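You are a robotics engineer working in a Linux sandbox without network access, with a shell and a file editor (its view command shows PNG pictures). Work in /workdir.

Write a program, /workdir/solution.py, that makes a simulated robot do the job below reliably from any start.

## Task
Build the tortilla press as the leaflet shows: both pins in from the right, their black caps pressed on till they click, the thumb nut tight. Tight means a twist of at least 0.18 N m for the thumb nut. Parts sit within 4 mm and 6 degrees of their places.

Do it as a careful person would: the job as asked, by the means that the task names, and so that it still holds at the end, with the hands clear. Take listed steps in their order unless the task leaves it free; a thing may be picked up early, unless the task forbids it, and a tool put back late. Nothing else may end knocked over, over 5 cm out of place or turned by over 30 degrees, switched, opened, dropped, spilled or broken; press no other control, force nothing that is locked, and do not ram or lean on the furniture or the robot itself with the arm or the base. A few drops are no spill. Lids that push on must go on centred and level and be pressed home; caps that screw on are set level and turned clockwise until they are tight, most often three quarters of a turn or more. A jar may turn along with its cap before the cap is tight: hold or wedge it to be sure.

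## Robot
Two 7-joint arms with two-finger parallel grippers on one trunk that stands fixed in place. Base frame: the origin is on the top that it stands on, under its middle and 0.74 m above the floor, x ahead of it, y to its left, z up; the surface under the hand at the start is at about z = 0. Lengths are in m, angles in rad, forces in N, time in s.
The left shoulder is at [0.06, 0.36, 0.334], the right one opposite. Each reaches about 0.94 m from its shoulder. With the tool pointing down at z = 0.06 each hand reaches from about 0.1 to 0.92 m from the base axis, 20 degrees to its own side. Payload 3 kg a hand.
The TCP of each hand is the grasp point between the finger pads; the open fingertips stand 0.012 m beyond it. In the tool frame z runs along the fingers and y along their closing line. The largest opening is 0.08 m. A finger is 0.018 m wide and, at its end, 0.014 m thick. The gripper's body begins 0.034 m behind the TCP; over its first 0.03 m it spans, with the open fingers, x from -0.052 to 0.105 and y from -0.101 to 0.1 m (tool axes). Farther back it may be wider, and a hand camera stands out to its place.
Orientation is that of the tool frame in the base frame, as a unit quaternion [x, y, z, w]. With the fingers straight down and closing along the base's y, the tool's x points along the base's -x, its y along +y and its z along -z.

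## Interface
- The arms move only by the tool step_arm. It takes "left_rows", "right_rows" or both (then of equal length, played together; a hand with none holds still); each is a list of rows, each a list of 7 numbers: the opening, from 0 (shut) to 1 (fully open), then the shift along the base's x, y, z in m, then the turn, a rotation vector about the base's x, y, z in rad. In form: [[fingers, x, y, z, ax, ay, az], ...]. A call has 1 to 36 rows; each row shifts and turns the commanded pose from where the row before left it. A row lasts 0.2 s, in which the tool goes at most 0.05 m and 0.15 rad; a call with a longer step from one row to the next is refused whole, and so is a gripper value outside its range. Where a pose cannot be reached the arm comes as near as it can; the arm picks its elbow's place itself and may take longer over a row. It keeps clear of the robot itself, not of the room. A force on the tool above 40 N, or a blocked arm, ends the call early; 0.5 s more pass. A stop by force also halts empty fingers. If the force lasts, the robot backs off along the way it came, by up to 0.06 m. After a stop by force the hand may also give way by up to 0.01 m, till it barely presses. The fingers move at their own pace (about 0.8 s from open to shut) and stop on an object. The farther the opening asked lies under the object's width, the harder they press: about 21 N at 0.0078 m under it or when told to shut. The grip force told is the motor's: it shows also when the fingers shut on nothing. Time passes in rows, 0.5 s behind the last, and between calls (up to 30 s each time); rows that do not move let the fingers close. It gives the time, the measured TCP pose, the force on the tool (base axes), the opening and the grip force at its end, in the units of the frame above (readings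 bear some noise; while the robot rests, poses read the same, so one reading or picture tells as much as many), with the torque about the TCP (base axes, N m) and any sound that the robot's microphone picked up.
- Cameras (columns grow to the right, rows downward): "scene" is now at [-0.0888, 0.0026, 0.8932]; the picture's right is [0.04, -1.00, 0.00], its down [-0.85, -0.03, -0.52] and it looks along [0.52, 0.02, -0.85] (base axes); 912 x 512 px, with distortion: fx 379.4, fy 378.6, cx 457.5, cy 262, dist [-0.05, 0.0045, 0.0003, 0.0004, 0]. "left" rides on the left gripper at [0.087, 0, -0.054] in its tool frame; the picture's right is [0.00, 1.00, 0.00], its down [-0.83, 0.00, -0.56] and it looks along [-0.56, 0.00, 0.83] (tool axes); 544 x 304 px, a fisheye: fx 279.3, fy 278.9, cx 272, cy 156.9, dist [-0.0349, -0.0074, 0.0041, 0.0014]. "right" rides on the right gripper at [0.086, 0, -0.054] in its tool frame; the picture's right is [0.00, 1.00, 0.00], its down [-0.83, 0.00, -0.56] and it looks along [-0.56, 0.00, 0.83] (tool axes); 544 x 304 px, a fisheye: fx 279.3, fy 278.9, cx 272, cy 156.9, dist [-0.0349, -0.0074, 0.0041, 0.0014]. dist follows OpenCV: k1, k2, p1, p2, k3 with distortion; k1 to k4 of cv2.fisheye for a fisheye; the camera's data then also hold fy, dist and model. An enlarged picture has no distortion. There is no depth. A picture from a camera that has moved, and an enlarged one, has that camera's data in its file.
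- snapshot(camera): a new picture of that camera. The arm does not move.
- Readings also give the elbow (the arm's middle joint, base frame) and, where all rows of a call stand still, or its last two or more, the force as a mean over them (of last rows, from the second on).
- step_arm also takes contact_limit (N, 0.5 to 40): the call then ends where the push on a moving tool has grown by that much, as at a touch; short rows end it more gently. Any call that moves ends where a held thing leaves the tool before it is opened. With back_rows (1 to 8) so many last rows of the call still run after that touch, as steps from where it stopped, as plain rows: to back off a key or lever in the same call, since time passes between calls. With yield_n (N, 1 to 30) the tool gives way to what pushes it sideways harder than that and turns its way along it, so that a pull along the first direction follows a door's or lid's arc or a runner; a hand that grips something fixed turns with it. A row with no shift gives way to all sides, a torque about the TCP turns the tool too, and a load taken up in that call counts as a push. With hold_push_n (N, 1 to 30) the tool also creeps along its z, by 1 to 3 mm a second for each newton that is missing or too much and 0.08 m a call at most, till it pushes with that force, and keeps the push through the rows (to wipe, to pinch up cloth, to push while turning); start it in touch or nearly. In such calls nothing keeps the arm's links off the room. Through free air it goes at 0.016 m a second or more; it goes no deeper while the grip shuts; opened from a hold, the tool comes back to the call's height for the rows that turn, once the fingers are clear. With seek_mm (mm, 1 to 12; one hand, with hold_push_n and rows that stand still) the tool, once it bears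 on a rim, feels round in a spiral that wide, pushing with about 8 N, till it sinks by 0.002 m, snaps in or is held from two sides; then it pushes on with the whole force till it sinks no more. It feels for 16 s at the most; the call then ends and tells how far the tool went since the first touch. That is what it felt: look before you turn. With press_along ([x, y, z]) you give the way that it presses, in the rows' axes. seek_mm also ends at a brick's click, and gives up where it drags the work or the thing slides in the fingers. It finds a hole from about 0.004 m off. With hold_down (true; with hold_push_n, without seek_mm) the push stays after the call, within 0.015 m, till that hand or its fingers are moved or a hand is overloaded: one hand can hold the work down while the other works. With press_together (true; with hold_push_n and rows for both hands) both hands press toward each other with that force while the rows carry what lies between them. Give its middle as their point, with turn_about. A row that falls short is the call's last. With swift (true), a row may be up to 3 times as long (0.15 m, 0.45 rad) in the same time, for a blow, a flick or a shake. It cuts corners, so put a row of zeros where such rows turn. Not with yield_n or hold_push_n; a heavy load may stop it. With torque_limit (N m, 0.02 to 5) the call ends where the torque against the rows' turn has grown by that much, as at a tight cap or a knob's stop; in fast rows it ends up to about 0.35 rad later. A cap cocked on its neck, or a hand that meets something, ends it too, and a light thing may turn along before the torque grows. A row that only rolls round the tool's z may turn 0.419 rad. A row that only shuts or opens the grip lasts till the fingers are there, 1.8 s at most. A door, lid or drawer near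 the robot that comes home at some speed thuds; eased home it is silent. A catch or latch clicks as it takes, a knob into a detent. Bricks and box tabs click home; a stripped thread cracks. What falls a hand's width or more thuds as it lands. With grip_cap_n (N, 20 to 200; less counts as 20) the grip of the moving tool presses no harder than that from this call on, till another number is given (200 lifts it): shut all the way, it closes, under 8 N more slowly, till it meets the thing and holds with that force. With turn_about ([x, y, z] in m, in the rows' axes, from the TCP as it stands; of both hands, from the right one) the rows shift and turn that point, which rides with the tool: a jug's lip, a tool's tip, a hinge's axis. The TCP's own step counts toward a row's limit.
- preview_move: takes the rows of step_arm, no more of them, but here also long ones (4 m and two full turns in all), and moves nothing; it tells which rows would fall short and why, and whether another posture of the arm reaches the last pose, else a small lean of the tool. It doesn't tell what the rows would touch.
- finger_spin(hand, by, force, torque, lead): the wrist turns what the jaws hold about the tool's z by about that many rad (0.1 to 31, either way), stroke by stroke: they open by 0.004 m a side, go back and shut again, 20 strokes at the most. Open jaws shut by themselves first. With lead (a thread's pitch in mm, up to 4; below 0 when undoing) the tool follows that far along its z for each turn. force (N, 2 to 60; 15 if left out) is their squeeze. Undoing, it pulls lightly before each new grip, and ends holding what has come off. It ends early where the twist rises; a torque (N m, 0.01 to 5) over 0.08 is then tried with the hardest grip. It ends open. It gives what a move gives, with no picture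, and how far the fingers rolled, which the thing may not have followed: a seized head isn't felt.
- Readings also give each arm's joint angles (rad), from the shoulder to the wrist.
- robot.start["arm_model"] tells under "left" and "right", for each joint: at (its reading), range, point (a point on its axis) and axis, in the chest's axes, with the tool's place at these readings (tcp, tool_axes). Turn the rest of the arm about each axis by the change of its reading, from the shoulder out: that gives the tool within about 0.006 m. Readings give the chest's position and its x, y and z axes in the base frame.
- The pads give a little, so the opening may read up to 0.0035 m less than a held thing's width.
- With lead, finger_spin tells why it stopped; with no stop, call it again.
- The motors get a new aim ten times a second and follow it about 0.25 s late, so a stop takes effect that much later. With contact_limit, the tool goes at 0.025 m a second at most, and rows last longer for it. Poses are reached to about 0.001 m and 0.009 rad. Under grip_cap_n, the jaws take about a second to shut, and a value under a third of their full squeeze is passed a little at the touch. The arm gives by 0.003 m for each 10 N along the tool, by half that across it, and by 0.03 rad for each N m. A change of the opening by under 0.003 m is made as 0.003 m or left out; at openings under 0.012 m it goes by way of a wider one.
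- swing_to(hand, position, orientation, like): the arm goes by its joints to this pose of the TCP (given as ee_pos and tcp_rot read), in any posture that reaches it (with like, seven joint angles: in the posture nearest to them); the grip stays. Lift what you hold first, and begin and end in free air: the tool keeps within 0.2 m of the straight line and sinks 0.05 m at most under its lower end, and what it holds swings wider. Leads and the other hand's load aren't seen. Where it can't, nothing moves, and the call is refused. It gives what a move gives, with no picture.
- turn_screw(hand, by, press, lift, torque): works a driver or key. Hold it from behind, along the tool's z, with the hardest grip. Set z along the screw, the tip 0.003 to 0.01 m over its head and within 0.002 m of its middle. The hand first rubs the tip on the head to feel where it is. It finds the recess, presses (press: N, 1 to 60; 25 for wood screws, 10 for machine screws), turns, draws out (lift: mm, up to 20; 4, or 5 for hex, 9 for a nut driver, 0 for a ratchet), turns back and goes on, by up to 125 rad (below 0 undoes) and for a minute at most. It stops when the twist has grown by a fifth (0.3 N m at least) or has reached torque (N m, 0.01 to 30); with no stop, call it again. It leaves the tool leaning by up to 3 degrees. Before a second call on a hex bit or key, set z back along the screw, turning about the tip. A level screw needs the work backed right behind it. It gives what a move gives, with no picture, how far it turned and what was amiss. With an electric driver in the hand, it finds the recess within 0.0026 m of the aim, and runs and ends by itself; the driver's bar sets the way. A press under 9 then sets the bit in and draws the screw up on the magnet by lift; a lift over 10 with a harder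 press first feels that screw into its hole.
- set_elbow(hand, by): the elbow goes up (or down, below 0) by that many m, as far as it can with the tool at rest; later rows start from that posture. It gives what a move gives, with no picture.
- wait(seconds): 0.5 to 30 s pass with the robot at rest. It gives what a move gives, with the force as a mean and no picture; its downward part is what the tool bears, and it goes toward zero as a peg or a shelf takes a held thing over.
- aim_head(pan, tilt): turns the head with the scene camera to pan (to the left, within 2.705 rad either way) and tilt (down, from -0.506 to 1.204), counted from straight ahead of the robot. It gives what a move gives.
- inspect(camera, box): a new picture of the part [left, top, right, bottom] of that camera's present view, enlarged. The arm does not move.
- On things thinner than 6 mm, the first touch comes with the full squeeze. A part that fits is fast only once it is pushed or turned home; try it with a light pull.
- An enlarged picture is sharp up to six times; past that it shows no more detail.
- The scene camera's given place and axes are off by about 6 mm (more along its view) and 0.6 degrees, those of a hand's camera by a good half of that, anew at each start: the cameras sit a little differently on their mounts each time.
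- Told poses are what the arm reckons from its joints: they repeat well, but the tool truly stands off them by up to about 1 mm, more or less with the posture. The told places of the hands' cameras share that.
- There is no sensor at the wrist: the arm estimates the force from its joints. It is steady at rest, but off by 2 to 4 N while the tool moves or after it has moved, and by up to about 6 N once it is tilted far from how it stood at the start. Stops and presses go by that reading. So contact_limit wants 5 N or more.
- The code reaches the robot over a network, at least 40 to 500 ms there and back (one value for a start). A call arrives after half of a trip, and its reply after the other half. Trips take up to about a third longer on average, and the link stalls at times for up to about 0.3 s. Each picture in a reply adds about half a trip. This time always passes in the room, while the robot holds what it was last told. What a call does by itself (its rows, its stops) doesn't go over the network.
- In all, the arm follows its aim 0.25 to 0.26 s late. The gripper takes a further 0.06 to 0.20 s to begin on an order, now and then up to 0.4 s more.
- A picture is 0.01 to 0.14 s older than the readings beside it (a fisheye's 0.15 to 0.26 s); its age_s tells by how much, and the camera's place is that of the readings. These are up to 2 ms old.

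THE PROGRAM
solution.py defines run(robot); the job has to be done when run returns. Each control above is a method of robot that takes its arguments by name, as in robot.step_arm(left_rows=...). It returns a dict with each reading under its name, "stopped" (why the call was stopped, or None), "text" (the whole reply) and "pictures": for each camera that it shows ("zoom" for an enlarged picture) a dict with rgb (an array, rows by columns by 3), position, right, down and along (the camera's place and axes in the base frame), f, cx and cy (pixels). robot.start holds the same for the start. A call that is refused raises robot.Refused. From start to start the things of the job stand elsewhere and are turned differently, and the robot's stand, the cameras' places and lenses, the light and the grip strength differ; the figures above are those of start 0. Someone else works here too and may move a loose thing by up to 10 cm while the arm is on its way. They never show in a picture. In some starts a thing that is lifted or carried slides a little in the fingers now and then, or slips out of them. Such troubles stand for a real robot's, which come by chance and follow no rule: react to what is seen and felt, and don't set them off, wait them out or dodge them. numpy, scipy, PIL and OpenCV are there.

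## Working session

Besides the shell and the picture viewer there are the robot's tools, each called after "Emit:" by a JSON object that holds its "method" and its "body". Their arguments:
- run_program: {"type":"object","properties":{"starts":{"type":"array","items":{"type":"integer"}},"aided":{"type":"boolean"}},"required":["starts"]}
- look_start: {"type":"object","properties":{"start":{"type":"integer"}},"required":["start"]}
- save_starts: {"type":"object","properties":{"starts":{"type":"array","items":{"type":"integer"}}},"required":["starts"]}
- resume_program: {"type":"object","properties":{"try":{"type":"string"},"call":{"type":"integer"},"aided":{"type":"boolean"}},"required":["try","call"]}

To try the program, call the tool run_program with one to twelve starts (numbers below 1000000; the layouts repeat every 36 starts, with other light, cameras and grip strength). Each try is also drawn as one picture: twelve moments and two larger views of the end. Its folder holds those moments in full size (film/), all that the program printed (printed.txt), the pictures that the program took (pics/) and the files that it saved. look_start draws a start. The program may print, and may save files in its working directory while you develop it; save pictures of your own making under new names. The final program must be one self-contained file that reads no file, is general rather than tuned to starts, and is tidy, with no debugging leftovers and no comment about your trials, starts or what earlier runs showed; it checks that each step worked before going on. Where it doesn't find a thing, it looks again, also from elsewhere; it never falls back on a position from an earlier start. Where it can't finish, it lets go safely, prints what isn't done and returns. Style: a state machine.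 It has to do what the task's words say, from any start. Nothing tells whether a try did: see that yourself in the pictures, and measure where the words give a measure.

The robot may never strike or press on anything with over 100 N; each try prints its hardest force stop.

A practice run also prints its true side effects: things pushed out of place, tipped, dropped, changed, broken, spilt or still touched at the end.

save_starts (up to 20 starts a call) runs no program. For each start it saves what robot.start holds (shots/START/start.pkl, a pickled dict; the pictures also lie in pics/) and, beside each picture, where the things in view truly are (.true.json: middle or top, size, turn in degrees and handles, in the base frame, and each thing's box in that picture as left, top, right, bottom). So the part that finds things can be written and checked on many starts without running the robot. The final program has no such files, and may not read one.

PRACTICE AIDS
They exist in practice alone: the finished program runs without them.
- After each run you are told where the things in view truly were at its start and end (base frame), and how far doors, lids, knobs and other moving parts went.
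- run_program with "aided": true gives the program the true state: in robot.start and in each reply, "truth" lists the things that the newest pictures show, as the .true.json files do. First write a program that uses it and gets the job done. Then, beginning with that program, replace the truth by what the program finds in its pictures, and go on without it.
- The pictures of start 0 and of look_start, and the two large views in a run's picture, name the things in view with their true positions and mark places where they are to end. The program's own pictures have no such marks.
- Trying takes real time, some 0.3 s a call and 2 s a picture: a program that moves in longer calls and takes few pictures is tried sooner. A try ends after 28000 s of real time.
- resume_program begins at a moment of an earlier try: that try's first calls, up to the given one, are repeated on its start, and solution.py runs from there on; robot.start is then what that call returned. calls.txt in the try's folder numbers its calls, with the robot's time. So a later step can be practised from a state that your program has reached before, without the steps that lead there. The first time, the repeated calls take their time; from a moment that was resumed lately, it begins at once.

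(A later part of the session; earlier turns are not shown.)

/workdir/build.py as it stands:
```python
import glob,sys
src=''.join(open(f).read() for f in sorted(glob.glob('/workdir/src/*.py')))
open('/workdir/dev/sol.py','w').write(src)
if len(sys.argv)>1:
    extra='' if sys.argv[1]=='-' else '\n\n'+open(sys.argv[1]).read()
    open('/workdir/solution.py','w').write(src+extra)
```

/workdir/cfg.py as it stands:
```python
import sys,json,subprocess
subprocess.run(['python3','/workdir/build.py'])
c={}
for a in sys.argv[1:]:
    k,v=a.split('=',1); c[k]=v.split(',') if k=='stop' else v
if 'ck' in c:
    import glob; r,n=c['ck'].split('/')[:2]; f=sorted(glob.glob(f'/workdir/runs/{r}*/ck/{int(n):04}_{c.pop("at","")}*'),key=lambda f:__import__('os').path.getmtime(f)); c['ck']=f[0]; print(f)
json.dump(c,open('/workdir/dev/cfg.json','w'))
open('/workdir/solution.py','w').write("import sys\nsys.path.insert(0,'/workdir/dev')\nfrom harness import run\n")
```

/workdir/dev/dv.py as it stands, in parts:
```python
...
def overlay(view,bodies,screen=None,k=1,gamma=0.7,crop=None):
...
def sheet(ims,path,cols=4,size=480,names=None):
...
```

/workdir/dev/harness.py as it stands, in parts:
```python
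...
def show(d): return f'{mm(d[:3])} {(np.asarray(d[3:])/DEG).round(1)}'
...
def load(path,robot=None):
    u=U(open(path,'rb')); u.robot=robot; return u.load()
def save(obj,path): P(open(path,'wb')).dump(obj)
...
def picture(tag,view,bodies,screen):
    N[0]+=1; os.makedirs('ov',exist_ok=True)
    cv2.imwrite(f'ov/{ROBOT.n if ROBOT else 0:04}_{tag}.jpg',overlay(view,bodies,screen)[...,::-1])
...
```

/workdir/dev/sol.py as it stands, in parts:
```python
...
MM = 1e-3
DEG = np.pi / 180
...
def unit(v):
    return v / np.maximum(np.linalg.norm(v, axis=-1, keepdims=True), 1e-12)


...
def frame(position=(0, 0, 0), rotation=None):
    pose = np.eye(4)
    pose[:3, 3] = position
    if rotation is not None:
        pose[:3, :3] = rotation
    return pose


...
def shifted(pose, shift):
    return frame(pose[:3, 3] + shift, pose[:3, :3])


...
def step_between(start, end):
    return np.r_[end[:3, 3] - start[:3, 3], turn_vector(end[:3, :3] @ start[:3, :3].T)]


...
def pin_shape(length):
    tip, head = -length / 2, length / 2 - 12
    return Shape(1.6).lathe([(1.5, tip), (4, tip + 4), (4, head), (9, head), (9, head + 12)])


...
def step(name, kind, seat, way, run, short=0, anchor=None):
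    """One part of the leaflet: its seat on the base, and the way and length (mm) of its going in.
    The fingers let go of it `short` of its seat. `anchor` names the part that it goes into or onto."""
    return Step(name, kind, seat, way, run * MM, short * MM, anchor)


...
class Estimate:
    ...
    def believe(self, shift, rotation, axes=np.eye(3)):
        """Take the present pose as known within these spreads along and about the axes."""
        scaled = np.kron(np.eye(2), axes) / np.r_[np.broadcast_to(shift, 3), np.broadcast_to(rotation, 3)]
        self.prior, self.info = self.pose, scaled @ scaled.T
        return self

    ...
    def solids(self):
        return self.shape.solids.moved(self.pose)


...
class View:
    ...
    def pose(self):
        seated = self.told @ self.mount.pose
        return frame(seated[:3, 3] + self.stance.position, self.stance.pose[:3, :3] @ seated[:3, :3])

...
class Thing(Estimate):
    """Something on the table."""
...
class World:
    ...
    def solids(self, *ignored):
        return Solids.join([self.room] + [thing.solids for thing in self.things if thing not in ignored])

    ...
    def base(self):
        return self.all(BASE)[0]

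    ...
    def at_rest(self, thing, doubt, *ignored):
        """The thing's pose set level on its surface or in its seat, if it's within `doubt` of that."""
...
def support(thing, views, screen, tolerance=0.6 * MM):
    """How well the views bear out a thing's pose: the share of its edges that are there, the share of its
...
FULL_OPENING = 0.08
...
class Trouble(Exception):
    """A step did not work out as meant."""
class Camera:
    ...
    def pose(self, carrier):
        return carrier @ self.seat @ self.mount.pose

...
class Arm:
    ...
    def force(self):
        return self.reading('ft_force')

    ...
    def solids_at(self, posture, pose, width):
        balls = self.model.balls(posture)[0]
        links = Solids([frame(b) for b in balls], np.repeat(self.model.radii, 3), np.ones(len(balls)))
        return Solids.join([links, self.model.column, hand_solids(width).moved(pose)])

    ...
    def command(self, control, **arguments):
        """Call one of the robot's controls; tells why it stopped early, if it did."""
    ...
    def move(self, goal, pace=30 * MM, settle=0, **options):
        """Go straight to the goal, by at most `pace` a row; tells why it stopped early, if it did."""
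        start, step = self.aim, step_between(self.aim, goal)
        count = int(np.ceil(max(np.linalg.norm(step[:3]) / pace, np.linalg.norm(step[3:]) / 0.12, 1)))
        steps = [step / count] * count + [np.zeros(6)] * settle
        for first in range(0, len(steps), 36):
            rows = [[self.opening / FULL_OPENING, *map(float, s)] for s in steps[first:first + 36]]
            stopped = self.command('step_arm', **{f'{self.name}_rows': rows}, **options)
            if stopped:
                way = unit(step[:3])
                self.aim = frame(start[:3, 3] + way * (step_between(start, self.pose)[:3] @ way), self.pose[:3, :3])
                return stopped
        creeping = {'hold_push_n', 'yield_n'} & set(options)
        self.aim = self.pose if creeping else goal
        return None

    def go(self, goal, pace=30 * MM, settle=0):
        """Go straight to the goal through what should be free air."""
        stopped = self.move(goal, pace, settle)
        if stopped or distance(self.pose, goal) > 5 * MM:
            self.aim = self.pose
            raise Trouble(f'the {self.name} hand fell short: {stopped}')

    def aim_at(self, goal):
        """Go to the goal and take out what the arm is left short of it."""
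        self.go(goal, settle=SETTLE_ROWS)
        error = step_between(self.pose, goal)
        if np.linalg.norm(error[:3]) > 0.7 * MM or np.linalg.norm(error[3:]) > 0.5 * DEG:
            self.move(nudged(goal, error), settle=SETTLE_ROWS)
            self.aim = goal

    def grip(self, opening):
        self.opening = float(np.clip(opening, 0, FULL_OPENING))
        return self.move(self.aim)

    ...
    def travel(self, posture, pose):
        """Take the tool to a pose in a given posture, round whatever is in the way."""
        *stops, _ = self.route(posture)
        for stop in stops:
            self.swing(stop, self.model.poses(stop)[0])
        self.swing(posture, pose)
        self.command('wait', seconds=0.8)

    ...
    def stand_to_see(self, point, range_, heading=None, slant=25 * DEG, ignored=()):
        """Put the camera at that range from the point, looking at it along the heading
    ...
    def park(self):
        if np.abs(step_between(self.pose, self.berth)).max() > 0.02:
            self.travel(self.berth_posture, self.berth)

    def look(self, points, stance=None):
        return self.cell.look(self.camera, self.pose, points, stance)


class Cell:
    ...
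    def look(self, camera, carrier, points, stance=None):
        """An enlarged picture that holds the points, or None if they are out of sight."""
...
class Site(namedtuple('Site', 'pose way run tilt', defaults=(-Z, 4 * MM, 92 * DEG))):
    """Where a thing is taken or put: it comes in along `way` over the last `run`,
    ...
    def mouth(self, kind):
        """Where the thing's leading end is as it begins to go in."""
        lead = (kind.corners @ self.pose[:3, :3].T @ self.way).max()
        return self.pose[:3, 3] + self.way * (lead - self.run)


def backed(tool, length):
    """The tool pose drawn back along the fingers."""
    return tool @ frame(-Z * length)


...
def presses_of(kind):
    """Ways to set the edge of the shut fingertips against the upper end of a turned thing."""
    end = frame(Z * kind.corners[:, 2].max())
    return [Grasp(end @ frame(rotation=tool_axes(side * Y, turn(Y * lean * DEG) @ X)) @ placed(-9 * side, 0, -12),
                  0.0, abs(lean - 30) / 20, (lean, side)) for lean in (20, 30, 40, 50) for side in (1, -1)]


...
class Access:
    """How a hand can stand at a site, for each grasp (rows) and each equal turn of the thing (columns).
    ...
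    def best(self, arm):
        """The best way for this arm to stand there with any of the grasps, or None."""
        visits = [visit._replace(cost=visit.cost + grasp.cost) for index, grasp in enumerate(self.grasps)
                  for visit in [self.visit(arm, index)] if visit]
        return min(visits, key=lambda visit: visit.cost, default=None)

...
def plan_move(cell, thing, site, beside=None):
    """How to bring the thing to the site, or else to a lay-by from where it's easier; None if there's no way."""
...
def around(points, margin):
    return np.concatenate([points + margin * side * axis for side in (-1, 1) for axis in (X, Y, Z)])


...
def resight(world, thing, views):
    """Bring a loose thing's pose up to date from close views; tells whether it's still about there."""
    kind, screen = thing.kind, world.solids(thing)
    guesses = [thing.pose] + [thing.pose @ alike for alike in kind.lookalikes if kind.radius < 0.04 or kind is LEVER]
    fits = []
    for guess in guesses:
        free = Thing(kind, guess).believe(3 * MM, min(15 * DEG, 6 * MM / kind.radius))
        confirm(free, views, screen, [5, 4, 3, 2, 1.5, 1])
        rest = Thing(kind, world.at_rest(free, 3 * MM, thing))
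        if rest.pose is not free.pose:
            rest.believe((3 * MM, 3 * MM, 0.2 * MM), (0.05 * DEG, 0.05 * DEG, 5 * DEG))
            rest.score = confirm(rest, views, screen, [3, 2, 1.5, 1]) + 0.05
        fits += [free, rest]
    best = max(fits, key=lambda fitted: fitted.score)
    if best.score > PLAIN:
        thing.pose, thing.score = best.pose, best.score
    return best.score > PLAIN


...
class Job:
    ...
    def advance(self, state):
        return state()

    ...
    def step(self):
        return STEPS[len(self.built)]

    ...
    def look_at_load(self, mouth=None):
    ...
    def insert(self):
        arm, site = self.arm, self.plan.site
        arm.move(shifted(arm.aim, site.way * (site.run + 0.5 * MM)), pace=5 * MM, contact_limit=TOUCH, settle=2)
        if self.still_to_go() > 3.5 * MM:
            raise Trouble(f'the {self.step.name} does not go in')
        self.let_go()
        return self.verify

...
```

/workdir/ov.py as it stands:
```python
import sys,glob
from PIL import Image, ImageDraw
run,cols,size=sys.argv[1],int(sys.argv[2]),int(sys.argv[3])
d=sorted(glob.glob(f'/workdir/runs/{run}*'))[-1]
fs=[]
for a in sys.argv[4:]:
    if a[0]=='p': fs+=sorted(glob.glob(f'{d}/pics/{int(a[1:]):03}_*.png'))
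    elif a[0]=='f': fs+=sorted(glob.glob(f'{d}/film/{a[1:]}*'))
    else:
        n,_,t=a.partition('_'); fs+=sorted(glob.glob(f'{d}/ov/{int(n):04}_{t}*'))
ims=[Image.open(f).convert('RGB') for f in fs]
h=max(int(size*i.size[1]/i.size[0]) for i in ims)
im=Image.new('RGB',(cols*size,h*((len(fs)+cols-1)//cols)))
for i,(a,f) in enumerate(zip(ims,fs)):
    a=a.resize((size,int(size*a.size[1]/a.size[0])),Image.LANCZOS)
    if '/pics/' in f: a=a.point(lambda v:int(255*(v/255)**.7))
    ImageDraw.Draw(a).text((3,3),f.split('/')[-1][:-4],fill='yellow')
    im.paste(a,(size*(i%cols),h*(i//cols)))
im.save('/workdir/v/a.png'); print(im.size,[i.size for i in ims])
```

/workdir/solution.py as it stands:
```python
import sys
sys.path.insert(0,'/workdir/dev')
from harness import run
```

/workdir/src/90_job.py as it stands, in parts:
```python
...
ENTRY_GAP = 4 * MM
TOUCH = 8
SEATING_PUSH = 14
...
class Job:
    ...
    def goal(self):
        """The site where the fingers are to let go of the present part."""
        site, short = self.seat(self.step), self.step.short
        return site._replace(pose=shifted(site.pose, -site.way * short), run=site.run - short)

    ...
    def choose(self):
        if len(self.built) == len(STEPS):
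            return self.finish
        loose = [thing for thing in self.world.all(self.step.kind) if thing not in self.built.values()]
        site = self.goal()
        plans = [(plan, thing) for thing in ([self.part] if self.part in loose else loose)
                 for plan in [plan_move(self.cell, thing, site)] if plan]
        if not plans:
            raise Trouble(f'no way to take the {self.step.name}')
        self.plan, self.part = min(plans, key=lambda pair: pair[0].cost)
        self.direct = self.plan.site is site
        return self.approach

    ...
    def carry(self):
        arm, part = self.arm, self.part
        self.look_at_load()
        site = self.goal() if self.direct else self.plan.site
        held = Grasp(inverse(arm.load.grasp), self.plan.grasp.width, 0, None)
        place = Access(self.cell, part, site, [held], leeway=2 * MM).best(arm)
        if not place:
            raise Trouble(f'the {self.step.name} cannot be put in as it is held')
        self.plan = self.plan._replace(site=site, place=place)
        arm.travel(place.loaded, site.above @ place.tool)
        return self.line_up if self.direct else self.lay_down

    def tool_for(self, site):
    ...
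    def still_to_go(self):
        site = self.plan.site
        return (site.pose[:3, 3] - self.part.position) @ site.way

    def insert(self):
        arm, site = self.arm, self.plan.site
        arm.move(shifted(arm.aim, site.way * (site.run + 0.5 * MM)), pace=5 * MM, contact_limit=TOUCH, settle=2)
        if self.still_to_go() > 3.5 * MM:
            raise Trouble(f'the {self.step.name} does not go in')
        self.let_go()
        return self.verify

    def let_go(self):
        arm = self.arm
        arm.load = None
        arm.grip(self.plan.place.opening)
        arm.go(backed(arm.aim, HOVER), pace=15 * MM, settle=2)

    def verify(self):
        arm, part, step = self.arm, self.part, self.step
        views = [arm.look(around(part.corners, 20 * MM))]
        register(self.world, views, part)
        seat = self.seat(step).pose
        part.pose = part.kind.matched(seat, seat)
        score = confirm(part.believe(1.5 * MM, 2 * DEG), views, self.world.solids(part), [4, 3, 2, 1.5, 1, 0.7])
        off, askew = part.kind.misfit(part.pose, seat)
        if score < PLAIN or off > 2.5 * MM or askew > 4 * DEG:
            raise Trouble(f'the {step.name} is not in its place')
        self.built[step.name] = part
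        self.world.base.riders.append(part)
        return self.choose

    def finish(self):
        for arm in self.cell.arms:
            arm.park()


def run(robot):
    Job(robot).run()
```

View /workdir/v/a.png

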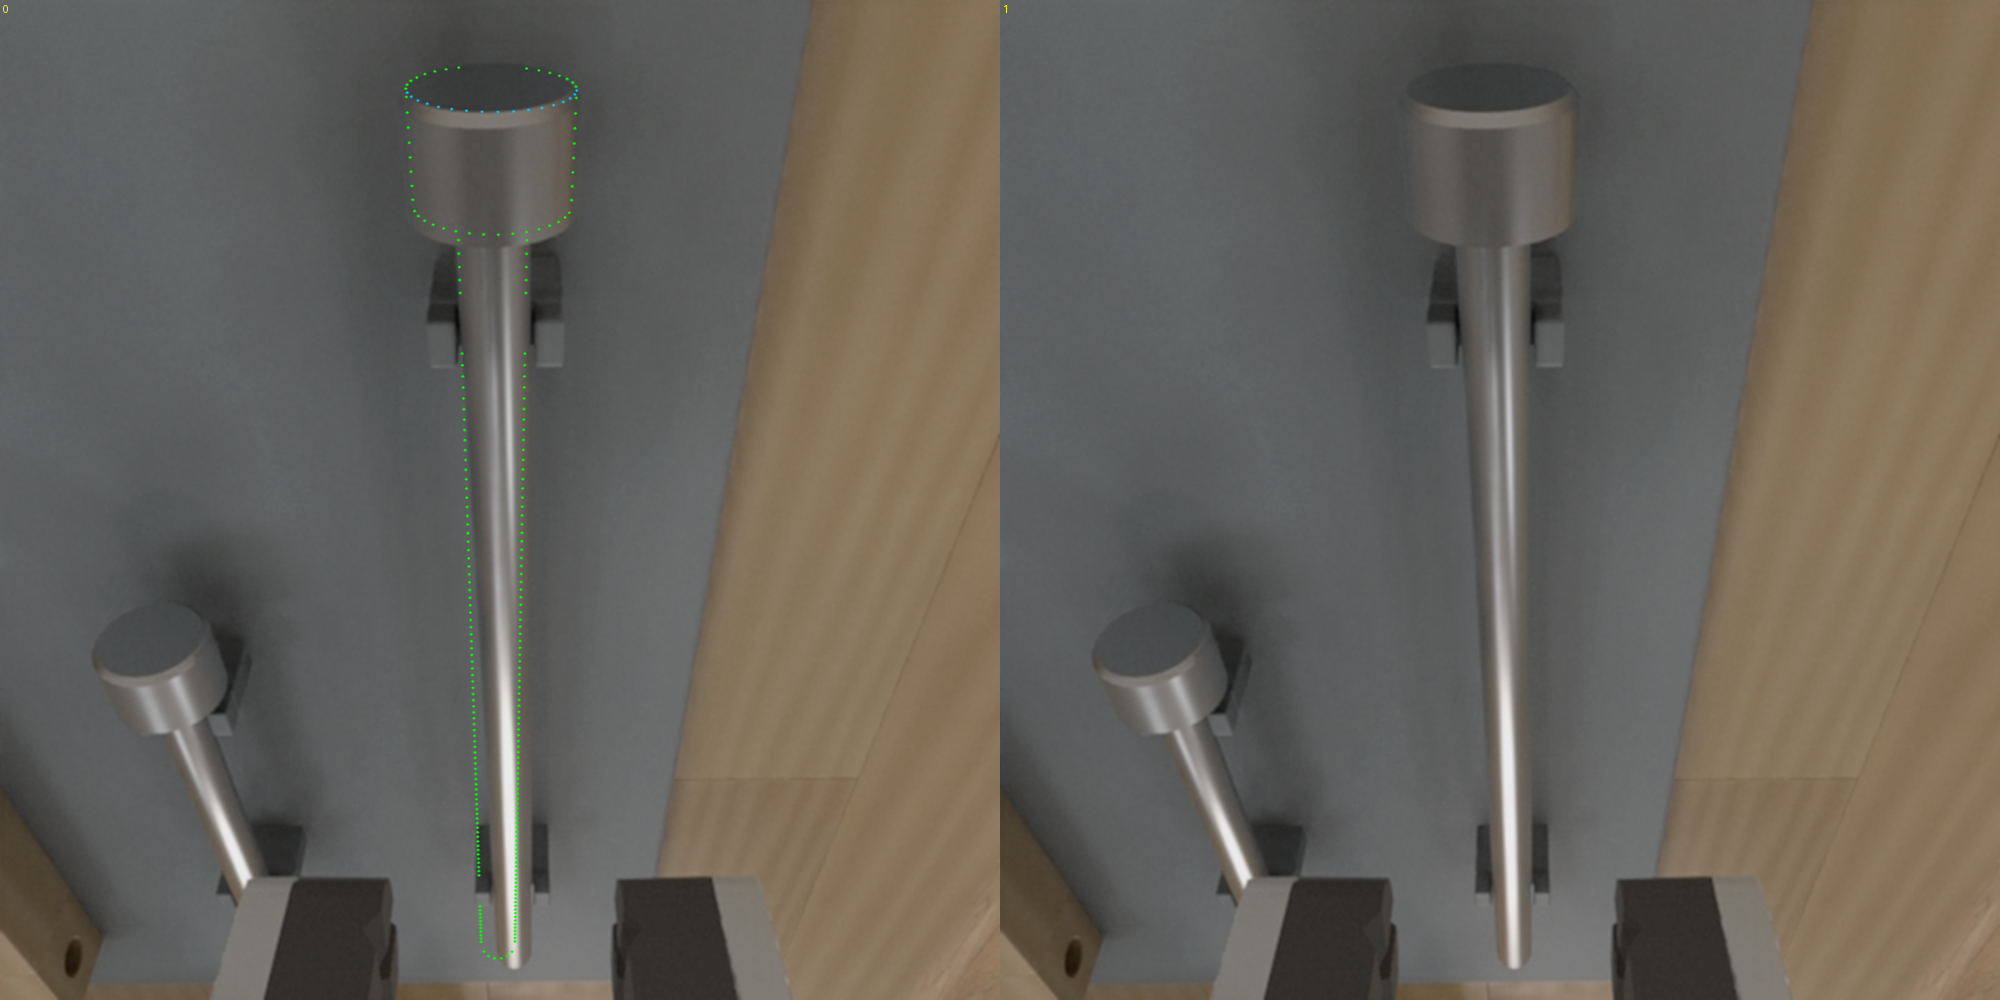

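```bash
cd /workdir && python3 - <<'E'
p='src/60_motion.py'; s=open(p).read()
old=s[s.index("        for first in range(0, len(steps), 36):"):s.index("    def go(self")]
new='''        for first in range(0, len(steps), 36):
            stopped = self.command('step_arm', **self.rows(steps[first:first + 36]), **options)
            if stopped:
                way = unit(step[:3])
                self.aim = frame(start[:3, 3] + way * (step_between(start, self.pose)[:3] @ way), self.pose[:3, :3])
                return stopped
        self.aim = goal
        return None

    def rows(self, steps):
        return {f'{self.name}_rows': [[self.opening / FULL_OPENING, *map(float, step)] for step in steps]}

    def feel_in(self, way, push):
        """Feel round for the hole that the load has missed, and push it in."""
        self.command('step_arm', **self.rows(np.zeros((2, 6))), press_along=way.tolist(), hold_push_n=push, seek_mm=4)
        self.aim = self.pose

'''
s=s.replace(old,new)
open(p,'w').write(s)
p='src/20_parts.py'; s=open(p).read()
s=s.replace("(9, head), (9, head + 12)])","(9, head), (9, head + 11), (8, head + 12)])")
open(p,'w').write(s)
p='src/85_sight.py'; s=open(p).read()
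old=s[s.index("    fits = []\n    for guess in guesses:"):s.index("    best = max(fits, key=lambda fitted: fitted.score)")]
new='''    fits = []
    for guess, reaches in [(thing.pose, [1.5, 1, 0.7])] + [(guess, [5, 4, 3, 2, 1.5, 1]) for guess in guesses]:
        free = Thing(kind, guess).believe(0.6 * reaches[0] * MM, min(15 * DEG, 1.2 * reaches[0] * MM / kind.radius))
        confirm(free, views, screen, reaches)
        rest = Thing(kind, world.at_rest(free, 3 * MM, thing))
        if rest.pose is not free.pose:
            rest.believe((3 * MM, 3 * MM, 0.2 * MM), (0.05 * DEG, 0.05 * DEG, 5 * DEG))
            rest.score = confirm(rest, views, screen, reaches[-4:]) + 0.05
        fits += [free, rest]
'''
s=s.replace(old,new)
open(p,'w').write(s)
E
python3 build.py; cat > dev/t17.py <<'E'
import sys; sys.path.insert(0,'/workdir/dev')
from harness import *
from dv import sheet
import sol
c0=sol.confirm
def confirm(t,v,s,r):
    x=c0(t,v,s,r); print(show(step_between(thing.pose,t.pose)),np.round(support(t,v,s),2)); return x
sol.confirm=confirm
world,thing,views=load(sys.argv[1])
screen=world.solids(thing)
print(resight(world,thing,views),thing.score)
v=views[-1]
sheet([overlay(v,[thing],screen,k=2)],'/workdir/v/a.png',1,1000)
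E
OMP_NUM_THREADS=1 python3 dev/t17.py runs/012_start2/fits/0174_see.pkl
```

```text
[0.6 0.8 0.5] [-0.2  0.   0.7] [0.7  0.43 1.  ]
[0.6 0.8 0. ] [0.  0.  0.7] [0.7  0.43 1.  ]
[-1.3  1.   0.3] [ 0.3  0.1 -0.6] [0.49 0.61 1.  ]
[-1.2  0.8  0.1] [ 0.   0.1 -0.6] [0.49 0.61 1.  ]
True 0.7009171205243377
```

```bash
cd /workdir && python3 - <<'E'
p='src/90_job.py'; s=open(p).read()
s=s.replace('''        site = self.goal()
        plans = [(plan, thing) for thing in ([self.part] if self.part in loose else loose)
                 for plan in [plan_move(self.cell, thing, site)] if plan]''','''        site, self.beside = self.goal(), None
        if self.step.kind is CAP:
            left, self.bracing = self.cell.left, self.behind(self.cell.left, self.built[self.step.anchor], ENTRY_GAP)
            self.beside = left.solids_at(self.bracing.empty, self.bracing.tool, 0)
        plans = [(plan, thing) for thing in ([self.part] if self.part in loose else loose)
                 for plan in [plan_move(self.cell, thing, site, self.beside)] if plan]''')
s=s.replace("[held], leeway=2 * MM)","[held], self.beside if self.direct else None, 2 * MM)")
s=s.replace('''        return self.line_up if self.direct else self.lay_down
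''','''        return self.lay_down if not self.direct else self.brace if self.beside else self.line_up
''')
old=s[s.index("    def insert(self):"):s.index("    def let_go(self):")]
new='''    def insert(self):
        arm, site, kind = self.arm, self.plan.site, self.step.kind
        arm.move(shifted(arm.aim, site.way * (site.run + 0.5 * MM)), pace=5 * MM, contact_limit=TOUCH, settle=2)
        if self.still_to_go() > 3.5 * MM and site.way[2] < -0.9:
            arm.feel_in(site.way, SEATING_PUSH)
        if self.still_to_go() > 3.5 * MM:
            raise Trouble(f'the {self.step.name} does not go in')
        self.let_go()
        return self.push_pin if kind in (LONG_PIN, SHORT_PIN) else self.verify

    def behind(self, arm, thing, run, pose=None):
        """How the arm can set its shut fingertips against the end of a pin or a cap, coming from `run` away."""
        pose = thing.pose if pose is None else pose
        visit = Access(self.cell, thing, Site(pose, -pose[:3, 2], run), presses_of(thing.kind)).best(arm)
        if not visit:
            raise Trouble(f'the {arm.name} hand cannot get behind the {thing.kind.name}')
        return visit

    def come_behind(self, arm, visit, back):
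        """Shut the fingers and bring them to that shift from where they are to press."""
        arm.grip(0)
        arm.travel(visit.loaded, shifted(visit.tool, back + RISE * Z))
        arm.aim_at(shifted(visit.tool, back))

    def push_pin(self):
        arm, pin, seat = self.arm, self.part, self.seat(self.step)
        run = (seat.pose[:3, 3] - pin.position) @ seat.way + 2 * ENTRY_GAP
        visit = self.behind(arm, pin, run, seat.pose)
        self.come_behind(arm, visit, -seat.way * run)
        arm.move(visit.tool, pace=5 * MM, contact_limit=TOUCH, settle=2)
        pin.pose = shifted(seat.pose, arm.pose[:3, 3] - visit.tool[:3, 3])
        arm.go(backed(shifted(arm.aim, -seat.way * 10 * MM), HOVER / 2), settle=2)
        return self.verify

    def brace(self):
        """Set the left fingertips against the head of the pin."""
        arm, way = self.cell.left, self.seat(self.step).way
        self.come_behind(arm, self.bracing, way * ENTRY_GAP)
        arm.aim_at(self.bracing.tool)
        return self.line_up

'''
s=s.replace(old,new)
open(p,'w').write(s)
E
python3 cfg.py keep=1 ck=012_start2/167 at=choose "stop=cap of the long pin,insert"; sed -n '165,168p' runs/012_start2/calls.txt
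```

```text
['/workdir/runs/012_start2/ck/0167_choose.pkl']
165 245.3 s step_arm
166 247.4 s step_arm
167 247.5 s inspect
168 251.2 s swing_to
```

Emit:
{"method": "resume_program", "body": {"try": "012_start2", "call": 167}}

```text
start 2: the program ran to its end; ended at 306 s after 31 calls; force stops 0; side effects: none; picture: runs/014_start2/film.png
truly, at the start (base frame, m): short post middle [0.64, -0.148, 0.029], turned -14.0 degrees; tall post middle [0.585, -0.211, 0.058], turned 92.0 degrees; short post middle [0.645, -0.318, 0.029], turned 10.0 degrees; tall post middle [0.583, -0.151, 0.058], turned 92.0 degrees; press plate middle [0.432, -0.268, 0.027], turned -174.0 degrees; dowel middle [0.333, 0.186, 0.024], turned 67.0 degrees; dowel middle [0.297, 0.357, 0.018], turned -55.0 degrees; pressure block middle [0.435, 0.254, 0.013], turned 90.0 degrees; press lever middle [0.5, 0.29, 0.038], turned -180.0 degrees; red grip middle [0.344, 0.266, 0.021], turned -25.0 degrees; long pin middle [0.62, 0.288, 0.022], turned 78.0 degrees; short pin middle [0.565, 0.256, 0.022], turned 87.0 degrees; thumb nut middle [0.314, 0.432, 0.009], turned -75.0 degrees; pin cap middle [0.645, -0.279, 0.015], turned 92.0 degrees; pin cap middle [0.608, -0.09, 0.009], turned 10.0 degrees; pin board middle [0.49, 0.284, 0.012], turned 90.0 degrees
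truly, at the end (base frame, m): short post middle [0.582, -0.044, 0.037], turned -90.0 degrees; tall post middle [0.382, 0.047, 0.064], turned 90.0 degrees; short post middle [0.582, 0.092, 0.037], turned 90.0 degrees; tall post middle [0.382, 0.0, 0.064], turned 90.0 degrees; press plate middle [0.504, 0.024, 0.053], turned 90.0 degrees; dowel middle [0.333, 0.186, 0.024], turned 67.0 degrees; dowel middle [0.297, 0.357, 0.018], turned -55.0 degrees; pressure block middle [0.435, 0.254, 0.013], turned 90.0 degrees; press lever middle [0.5, 0.29, 0.038], turned 180.0 degrees; red grip middle [0.344, 0.266, 0.021], turned -25.0 degrees; long pin middle [0.582, 0.022, 0.042], turned 0.0 degrees; short pin middle [0.565, 0.256, 0.022], turned 92.0 degrees; thumb nut middle [0.314, 0.432, 0.009], turned -75.0 degrees; pin cap middle [0.645, -0.279, 0.015], turned 92.0 degrees; pin cap middle [0.608, -0.09, 0.009], turned 10.0 degrees; press base middle [0.48, 0.024, 0.016], turned 90.0 degrees
e "/workdir/dev/harness.py", line 81, in run
    state=job.advance(state)
  File "/workdir/dev/sol.py", line 2091, in advance
    return state()
  File "/workdir/dev/sol.py", line 2287, in verify
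    raise Trouble(f'the {step.name} is not in its place')
sol.Trouble: the long pin is not in its place
```

```bash
cd /workdir && cat > lg.sh <<'E'
#!/bin/sh
# lg.sh run [from-pattern] [n]
d=$(ls -d /workdir/runs/$1* | tail -1); sed -n "/${2:-.}/,\$p" $d/log.txt | cut -c1-${4:-165} | head -${3:-90}
E
chmod +x lg.sh; ./lg.sh 014
```

```text
== #167 choose [long pin] real 161 cpu 1
   plan long pin [620.7 288.4  21.9] 1s left 0.5 g 0.0 (0, 1, 80, 0) pick 0.3/10 place 0.3/10 
== #167 approach [long pin] real 163 cpu 2
  #168 t251 r swing_to  -> [ 419.6 -360.5  419.6] F[0.6 0.9 0.1] w45.7 
  #170 t254 l 1r [0. 0. 0.]  -> [420.1 360.  419.4] F[0.  0.2 0.2] w24.0 
  #171 t257 l swing_to  -> [621.  314.4  84.3] F[0.2 1.1 1.6] w24.0 
  #173 t260 l 3r [0. 0. 0.]  -> [620.9 314.5  84.3] F[0.1 1.1 1.7] w24.0 
   resight long pin True 0.66 d [0.5 0.8 0. ] [0.  0.  0.7] at [621.2 289.2  22. ] [0. 1. 0.]
  #175 t262 l 3r [  0.2  -4.4 -29.5]  -> [621.2 310.4  54.9] F[-0.7 -0.5  1.8] w24.0 
   resight long pin True 0.70 d [-0.1  0.1  0.1] [-0.   0.2  0. ] at [621.1 289.2  22. ] [0. 1. 0.]
== #176 grasp [long pin] real 172 cpu 2
  #177 t264 l 7r [0.  0.1 0.1]  -> [621.2 310.4  54.9] F[-0.7 -0.5  1.9] w24.0 
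  #178 t266 l 4r [ -0.1  -5.2 -29.5] {'contact_limit': 8} -> [620.9 305.4  25.3] F[0.5 1.1 2.3] w24.0 
  #179 t268 l 1r [0. 0. 0.]  -> [620.8 305.5  25.2] F[0.2 1.3 1.9] w7.0 
  #180 t270 l 7r [ 0.  0. 62.]  -> [620.9 304.6  87.6] F[-0.2  0.  -1.5] w7.0 
== #180 carry [long pin] real 176 cpu 2
   load True 0.66 d [ 0.2 -0.7 -0.6] [0.2 0.2 0.9]
  #182 t272 l swing_to  -> [583.1 217.4  85.9] F[1.1 0.7 0.1] w7.0 
== #183 line_up [long pin] real 183 cpu 4
   load True 0.63 d [-0.   1.1 -0.3] [-0.1 -0.2 -0.5]
   register 0.71 d [ 0.4 -0.6 -0.8] [ 0.1 -0.1  0. ] at [480.1  23.    0.2]
   confirm short post 0.34 d [ 0.1 -0.3 -0.2] [ 0.1 -0.2 -0.3]
  #185 t278 l 8r [ -0.6  -0.9 -40.7]  -> [581.4 216.7  44.7] F[ 1.1 -0.9  1. ] w7.0 
   load True 0.66 d [0.3 0.7 0.5] [-0.1  0.  -0.5]
   register 0.72 d [ 0.  0. -0.] [ 0. -0. -0.] at [480.1  23.1   0.2]
   confirm short post 0.34 d [ 0.  -0.2 -0.1] [-0.  -0.  -0.1]
  #187 t282 l 7r [-0.5 -0.4  0.5]  -> [581.5 216.7  45.2] F[ 1.2 -0.5  0.5] w7.0 
   load True 0.69 d [-0.2 -0.3 -0. ] [0.  0.1 0. ]
   register 0.72 d [-0.  -0.   0.1] [-0. -0. -0.] at [480.1  23.    0.3]
   confirm short post 0.34 d [ 0.  -0.1 -0.1] [-0.  0. -0.]
== #188 insert [long pin] real 193 cpu 7
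  #189 t287 l 20r [ -0.2 -88.5   0. ] {'contact_limit': 8} -> [581.4 128.   44.8] F[-0.5  0.4  0.4] w7.0 
  #190 t288 l 1r [0. 0. 0.]  -> [581.4 128.   44.8] F[-0.7  0.5  1.3] w24.0 
  #191 t290 l 7r [-0.2 10.3 59.1]  -> [581.3 138.6 104. ] F[ 0.  -0.5  0.2] w24.0 
== #191 push_pin [long pin] real 199 cpu 7
  #192 t292 l 1r [0. 0. 0.]  -> [581.1 138.6 104.2] F[-0.3 -0.4  0.5] w0.0 
  #193 t296 l swing_to  -> [582.3 226.7  88.3] F[ 0.3 -0.7  0.8] w0.0 
  #195 t299 l 8r [  0.   0. -40.]  -> [582.5 226.6  48.7] F[-0.3 -0.6  1. ] w0.0 
  #196 t304 l 22r [ -0.2 -97.9   0. ] {'contact_limit': 8} -> [582.2 129.4  48.4] F[-0.7  3.8  1.1] w0.0 
  #197 t306 l 4r [ 0.1 25.  26. ]  -> [582.7 153.7  74.3] F[ 0.2 -1.6 -1. ] w0.0 
== #197 verify [long pin] real 209 cpu 8
   register 0.83 d [0.8 1.  0.6] [ 0.  -0.2 -0. ] at [480.9  24.    0.9]
   confirm long pin 0.64 d [ 0.6  0.2 -2.6] [-3.4  0.2  0.4]
Traceback (most recent call last):
  File "/workdir/dev/harness.py", line 81, in run
    state=job.advance(state)
  File "/workdir/dev/sol.py", line 2091, in advance
    return state()
  File "/workdir/dev/sol.py", line 2287, in verify
    raise Trouble(f'the {step.name} is not in its place')
sol.Trouble: the long pin is not in its place

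== #198 end real 210 cpu 8
```

```bash
cd /workdir && python3 ov.py 014 3 600 181 188 198
```

```text
(1800, 1200) [(544, 544), (544, 544), (544, 544), (544, 544), (544, 544), (544, 544)]
```

View /workdir/v/a.png

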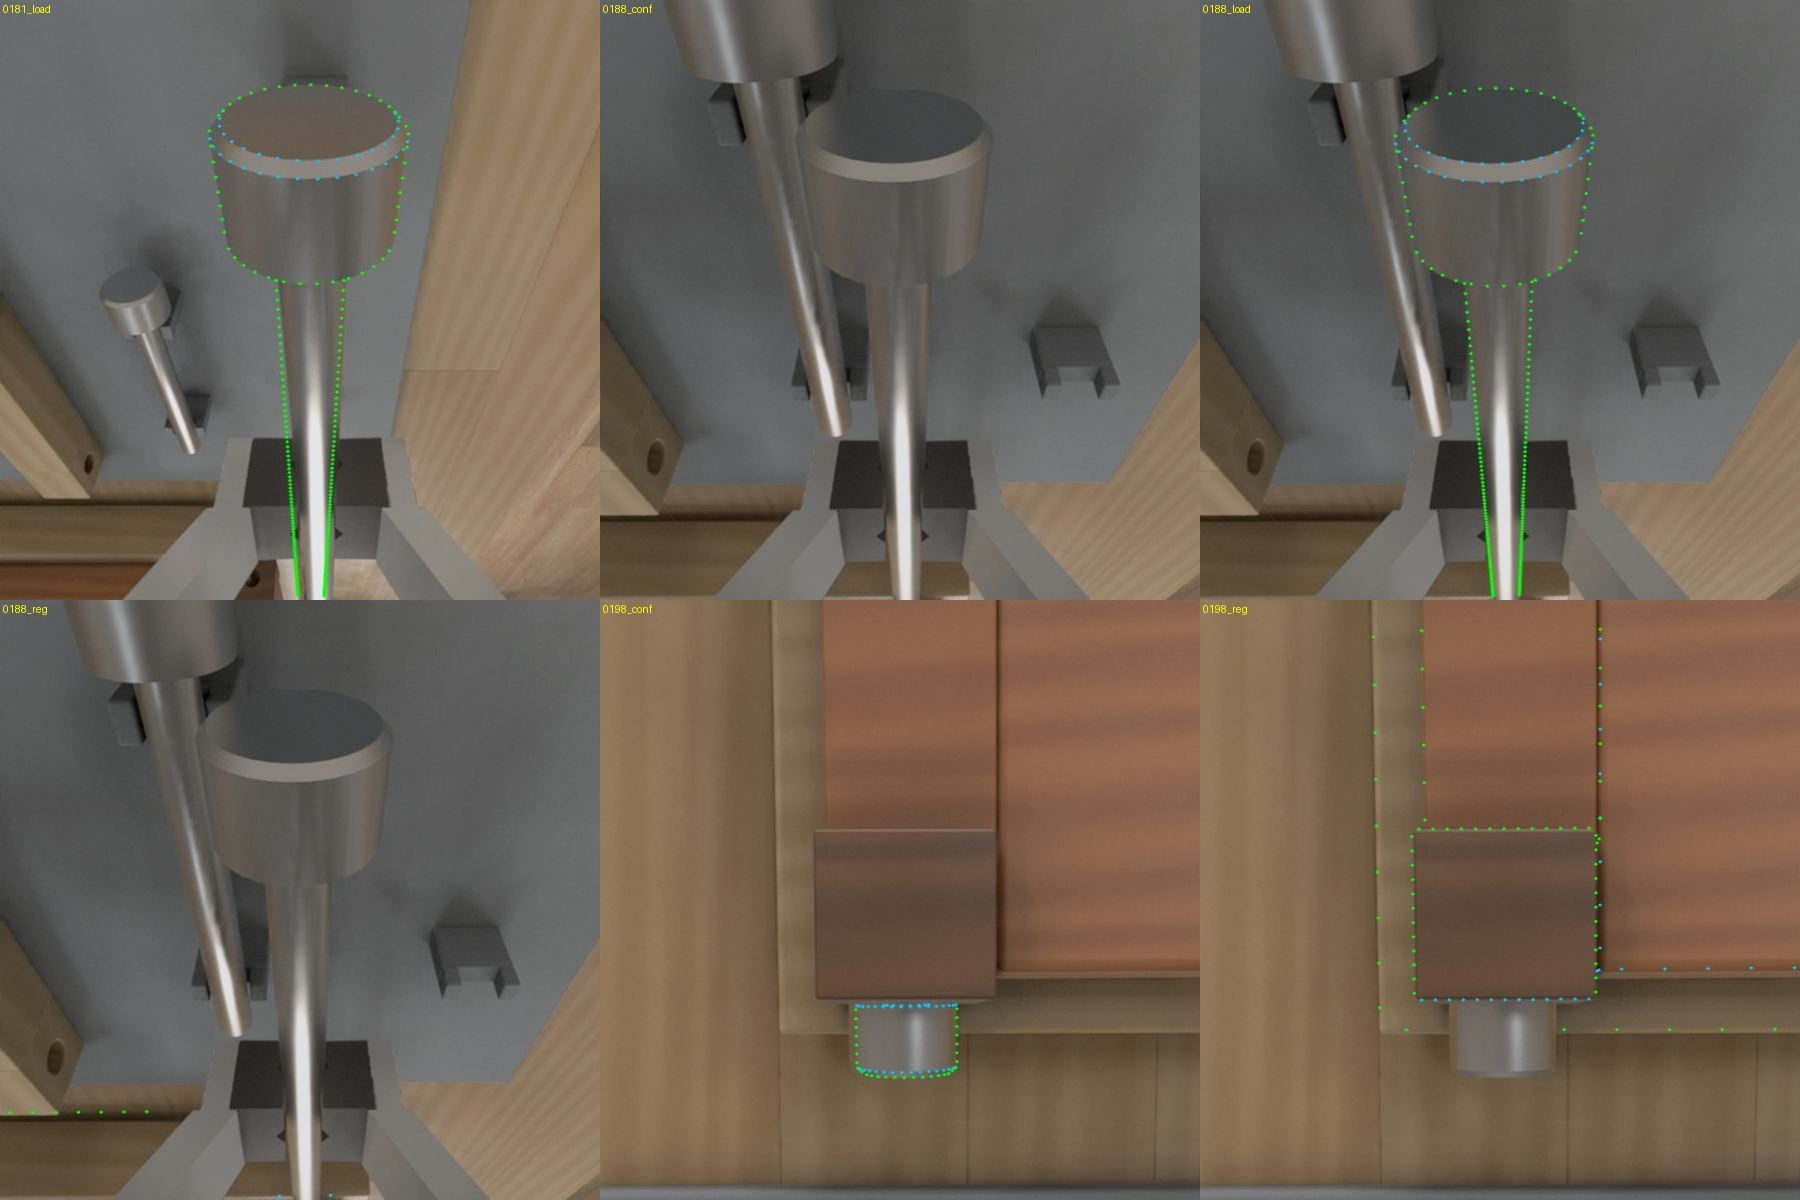

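```bash
cd /workdir && cat > exp/s2.py <<'E'
state=job.choose
def upto(name,step=None):
    global state
    while state.__name__!=name or (step and job.step.name!=step):
        log(f'== #{robot.n} {state.__name__}'); save((job,state.__name__),f'ck/{robot.n:04}_{state.__name__}.pkl'); state=job.advance(state)
upto('insert')
cell=job.cell; mouth=job.goal().mouth(job.step.kind)
pts=np.array([mouth+[0,-.04,0],mouth+[0,.09,0]])
v=cell.look(cell.head,np.eye(4),around(pts,0.02),cell.head_stance); picture('head',v,[job.part,job.world.base,*job.world.base.riders],v.screen)
cell.right.stand_to_see(mouth+[0,.02,0],0.3,0,50*DEG)
w=cell.right.look(around(pts,0.02)); picture('help',w,[job.part,job.world.base,*job.world.base.riders],w.screen)
save((job,v,w),'views.pkl')
cell.right.park()
upto('verify')
job.built[job.step.name]=job.part; job.part.pose=job.seat(STEPS[5]).pose; job.world.base.riders.append(job.part); state=job.choose
upto('insert')
save((job,'insert'),f'ck/{robot.n:04}_insert.pkl')
L,R=cell.left,cell.right; way=job.plan.site.way
log('togo',mm(job.still_to_go()))
R.move(shifted(R.aim,way*0.006),pace=2*MM,settle=2)
for i in range(16):
    a=2*MM if np.abs(R.force@way)<4 else 1.5*MM; b=0 if np.abs(R.force@way)<4 else 1.5*MM
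    R.command('step_arm',**R.rows([np.r_[way*a,0,0,0]]+[np.zeros(6)]*2),**L.rows([np.r_[-way*b,0,0,0]]+[np.zeros(6)]*2))
    log('togo',mm(job.still_to_go()))
    if 'click' in cell.readings['text'] or np.abs(R.force@way)>30: break
log(cell.readings['text'][-300:])
job.look_at_load()
R.aim=R.pose; L.aim=L.pose
R.load=None; R.grip(0.034); R.go(backed(R.aim,0.04),settle=3)
L.go(shifted(L.aim,way*0.02))
v=R.look(around(job.part.corners,0.02)); picture('cap',v,[job.part,*job.world.base.riders],v.screen)
E
python3 cfg.py keep=1 ck=012_start2/167 at=choose exp=/workdir/exp/s2.py
```

```text
['/workdir/runs/012_start2/ck/0167_choose.pkl']
```

Emit:
{"method": "resume_program", "body": {"try": "012_start2", "call": 167}}

```text
start 2: the program ran to its end; ended at 473 s after 126 calls; force stops 0; side effects: press hinge is still touched; picture: runs/015_start2/film.png
truly, at the start (base frame, m): short post middle [0.64, -0.148, 0.029], turned -14.0 degrees; tall post middle [0.585, -0.211, 0.058], turned 92.0 degrees; short post middle [0.645, -0.318, 0.029], turned 10.0 degrees; tall post middle [0.583, -0.151, 0.058], turned 92.0 degrees; press plate middle [0.432, -0.268, 0.027], turned -174.0 degrees; dowel middle [0.333, 0.186, 0.024], turned 67.0 degrees; dowel middle [0.297, 0.357, 0.018], turned -55.0 degrees; pressure block middle [0.435, 0.254, 0.013], turned 90.0 degrees; press lever middle [0.5, 0.29, 0.038], turned -180.0 degrees; red grip middle [0.344, 0.266, 0.021], turned -25.0 degrees; long pin middle [0.62, 0.288, 0.022], turned 78.0 degrees; short pin middle [0.565, 0.256, 0.022], turned 87.0 degrees; thumb nut middle [0.314, 0.432, 0.009], turned -75.0 degrees; pin cap middle [0.645, -0.279, 0.015], turned 92.0 degrees; pin cap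 middle [0.608, -0.09, 0.009], turned 10.0 degrees; pin board middle [0.49, 0.284, 0.012], turned 90.0 degrees
truly, at the end (base frame, m): short post middle [0.577, -0.056, 0.037], turned -92.0 degrees; tall post middle [0.382, 0.045, 0.064], turned 87.0 degrees; short post middle [0.583, 0.079, 0.038], turned 88.0 degrees; tall post middle [0.38, -0.002, 0.064], turned 87.0 degrees; press plate middle [0.502, 0.016, 0.053], turned 87.0 degrees; dowel middle [0.333, 0.186, 0.024], turned 67.0 degrees; dowel middle [0.297, 0.357, 0.018], turned -55.0 degrees; pressure block middle [0.435, 0.254, 0.013], turned 90.0 degrees; press lever middle [0.5, 0.289, 0.038], turned -180.0 degrees; red grip middle [0.344, 0.266, 0.021], turned -25.0 degrees; long pin middle [0.58, 0.01, 0.042], turned -173.0 degrees; short pin middle [0.565, 0.256, 0.022], turned 92.0 degrees; thumb nut middle [0.314, 0.432, 0.009], turned -75.0 degrees; pin cap middle [0.576, -0.08, 0.041], turned 176.0 degrees; pin cap middle [0.608, -0.09, 0.009], turned 10.0 degrees; press base middle [0.478, 0.017, 0.016], turned 87.0 degrees
G['exp']).read(),g); return
                                           ~~~~^^^^^^^^^^^^^^^^^^^^^^^^^^^
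  File "<string>", line 29, in <module>
  File "/workdir/dev/sol.py", line 1393, in go
    raise Trouble(f'the {self.name} hand fell short: {stopped}')
sol.Trouble: the right hand fell short: None
```

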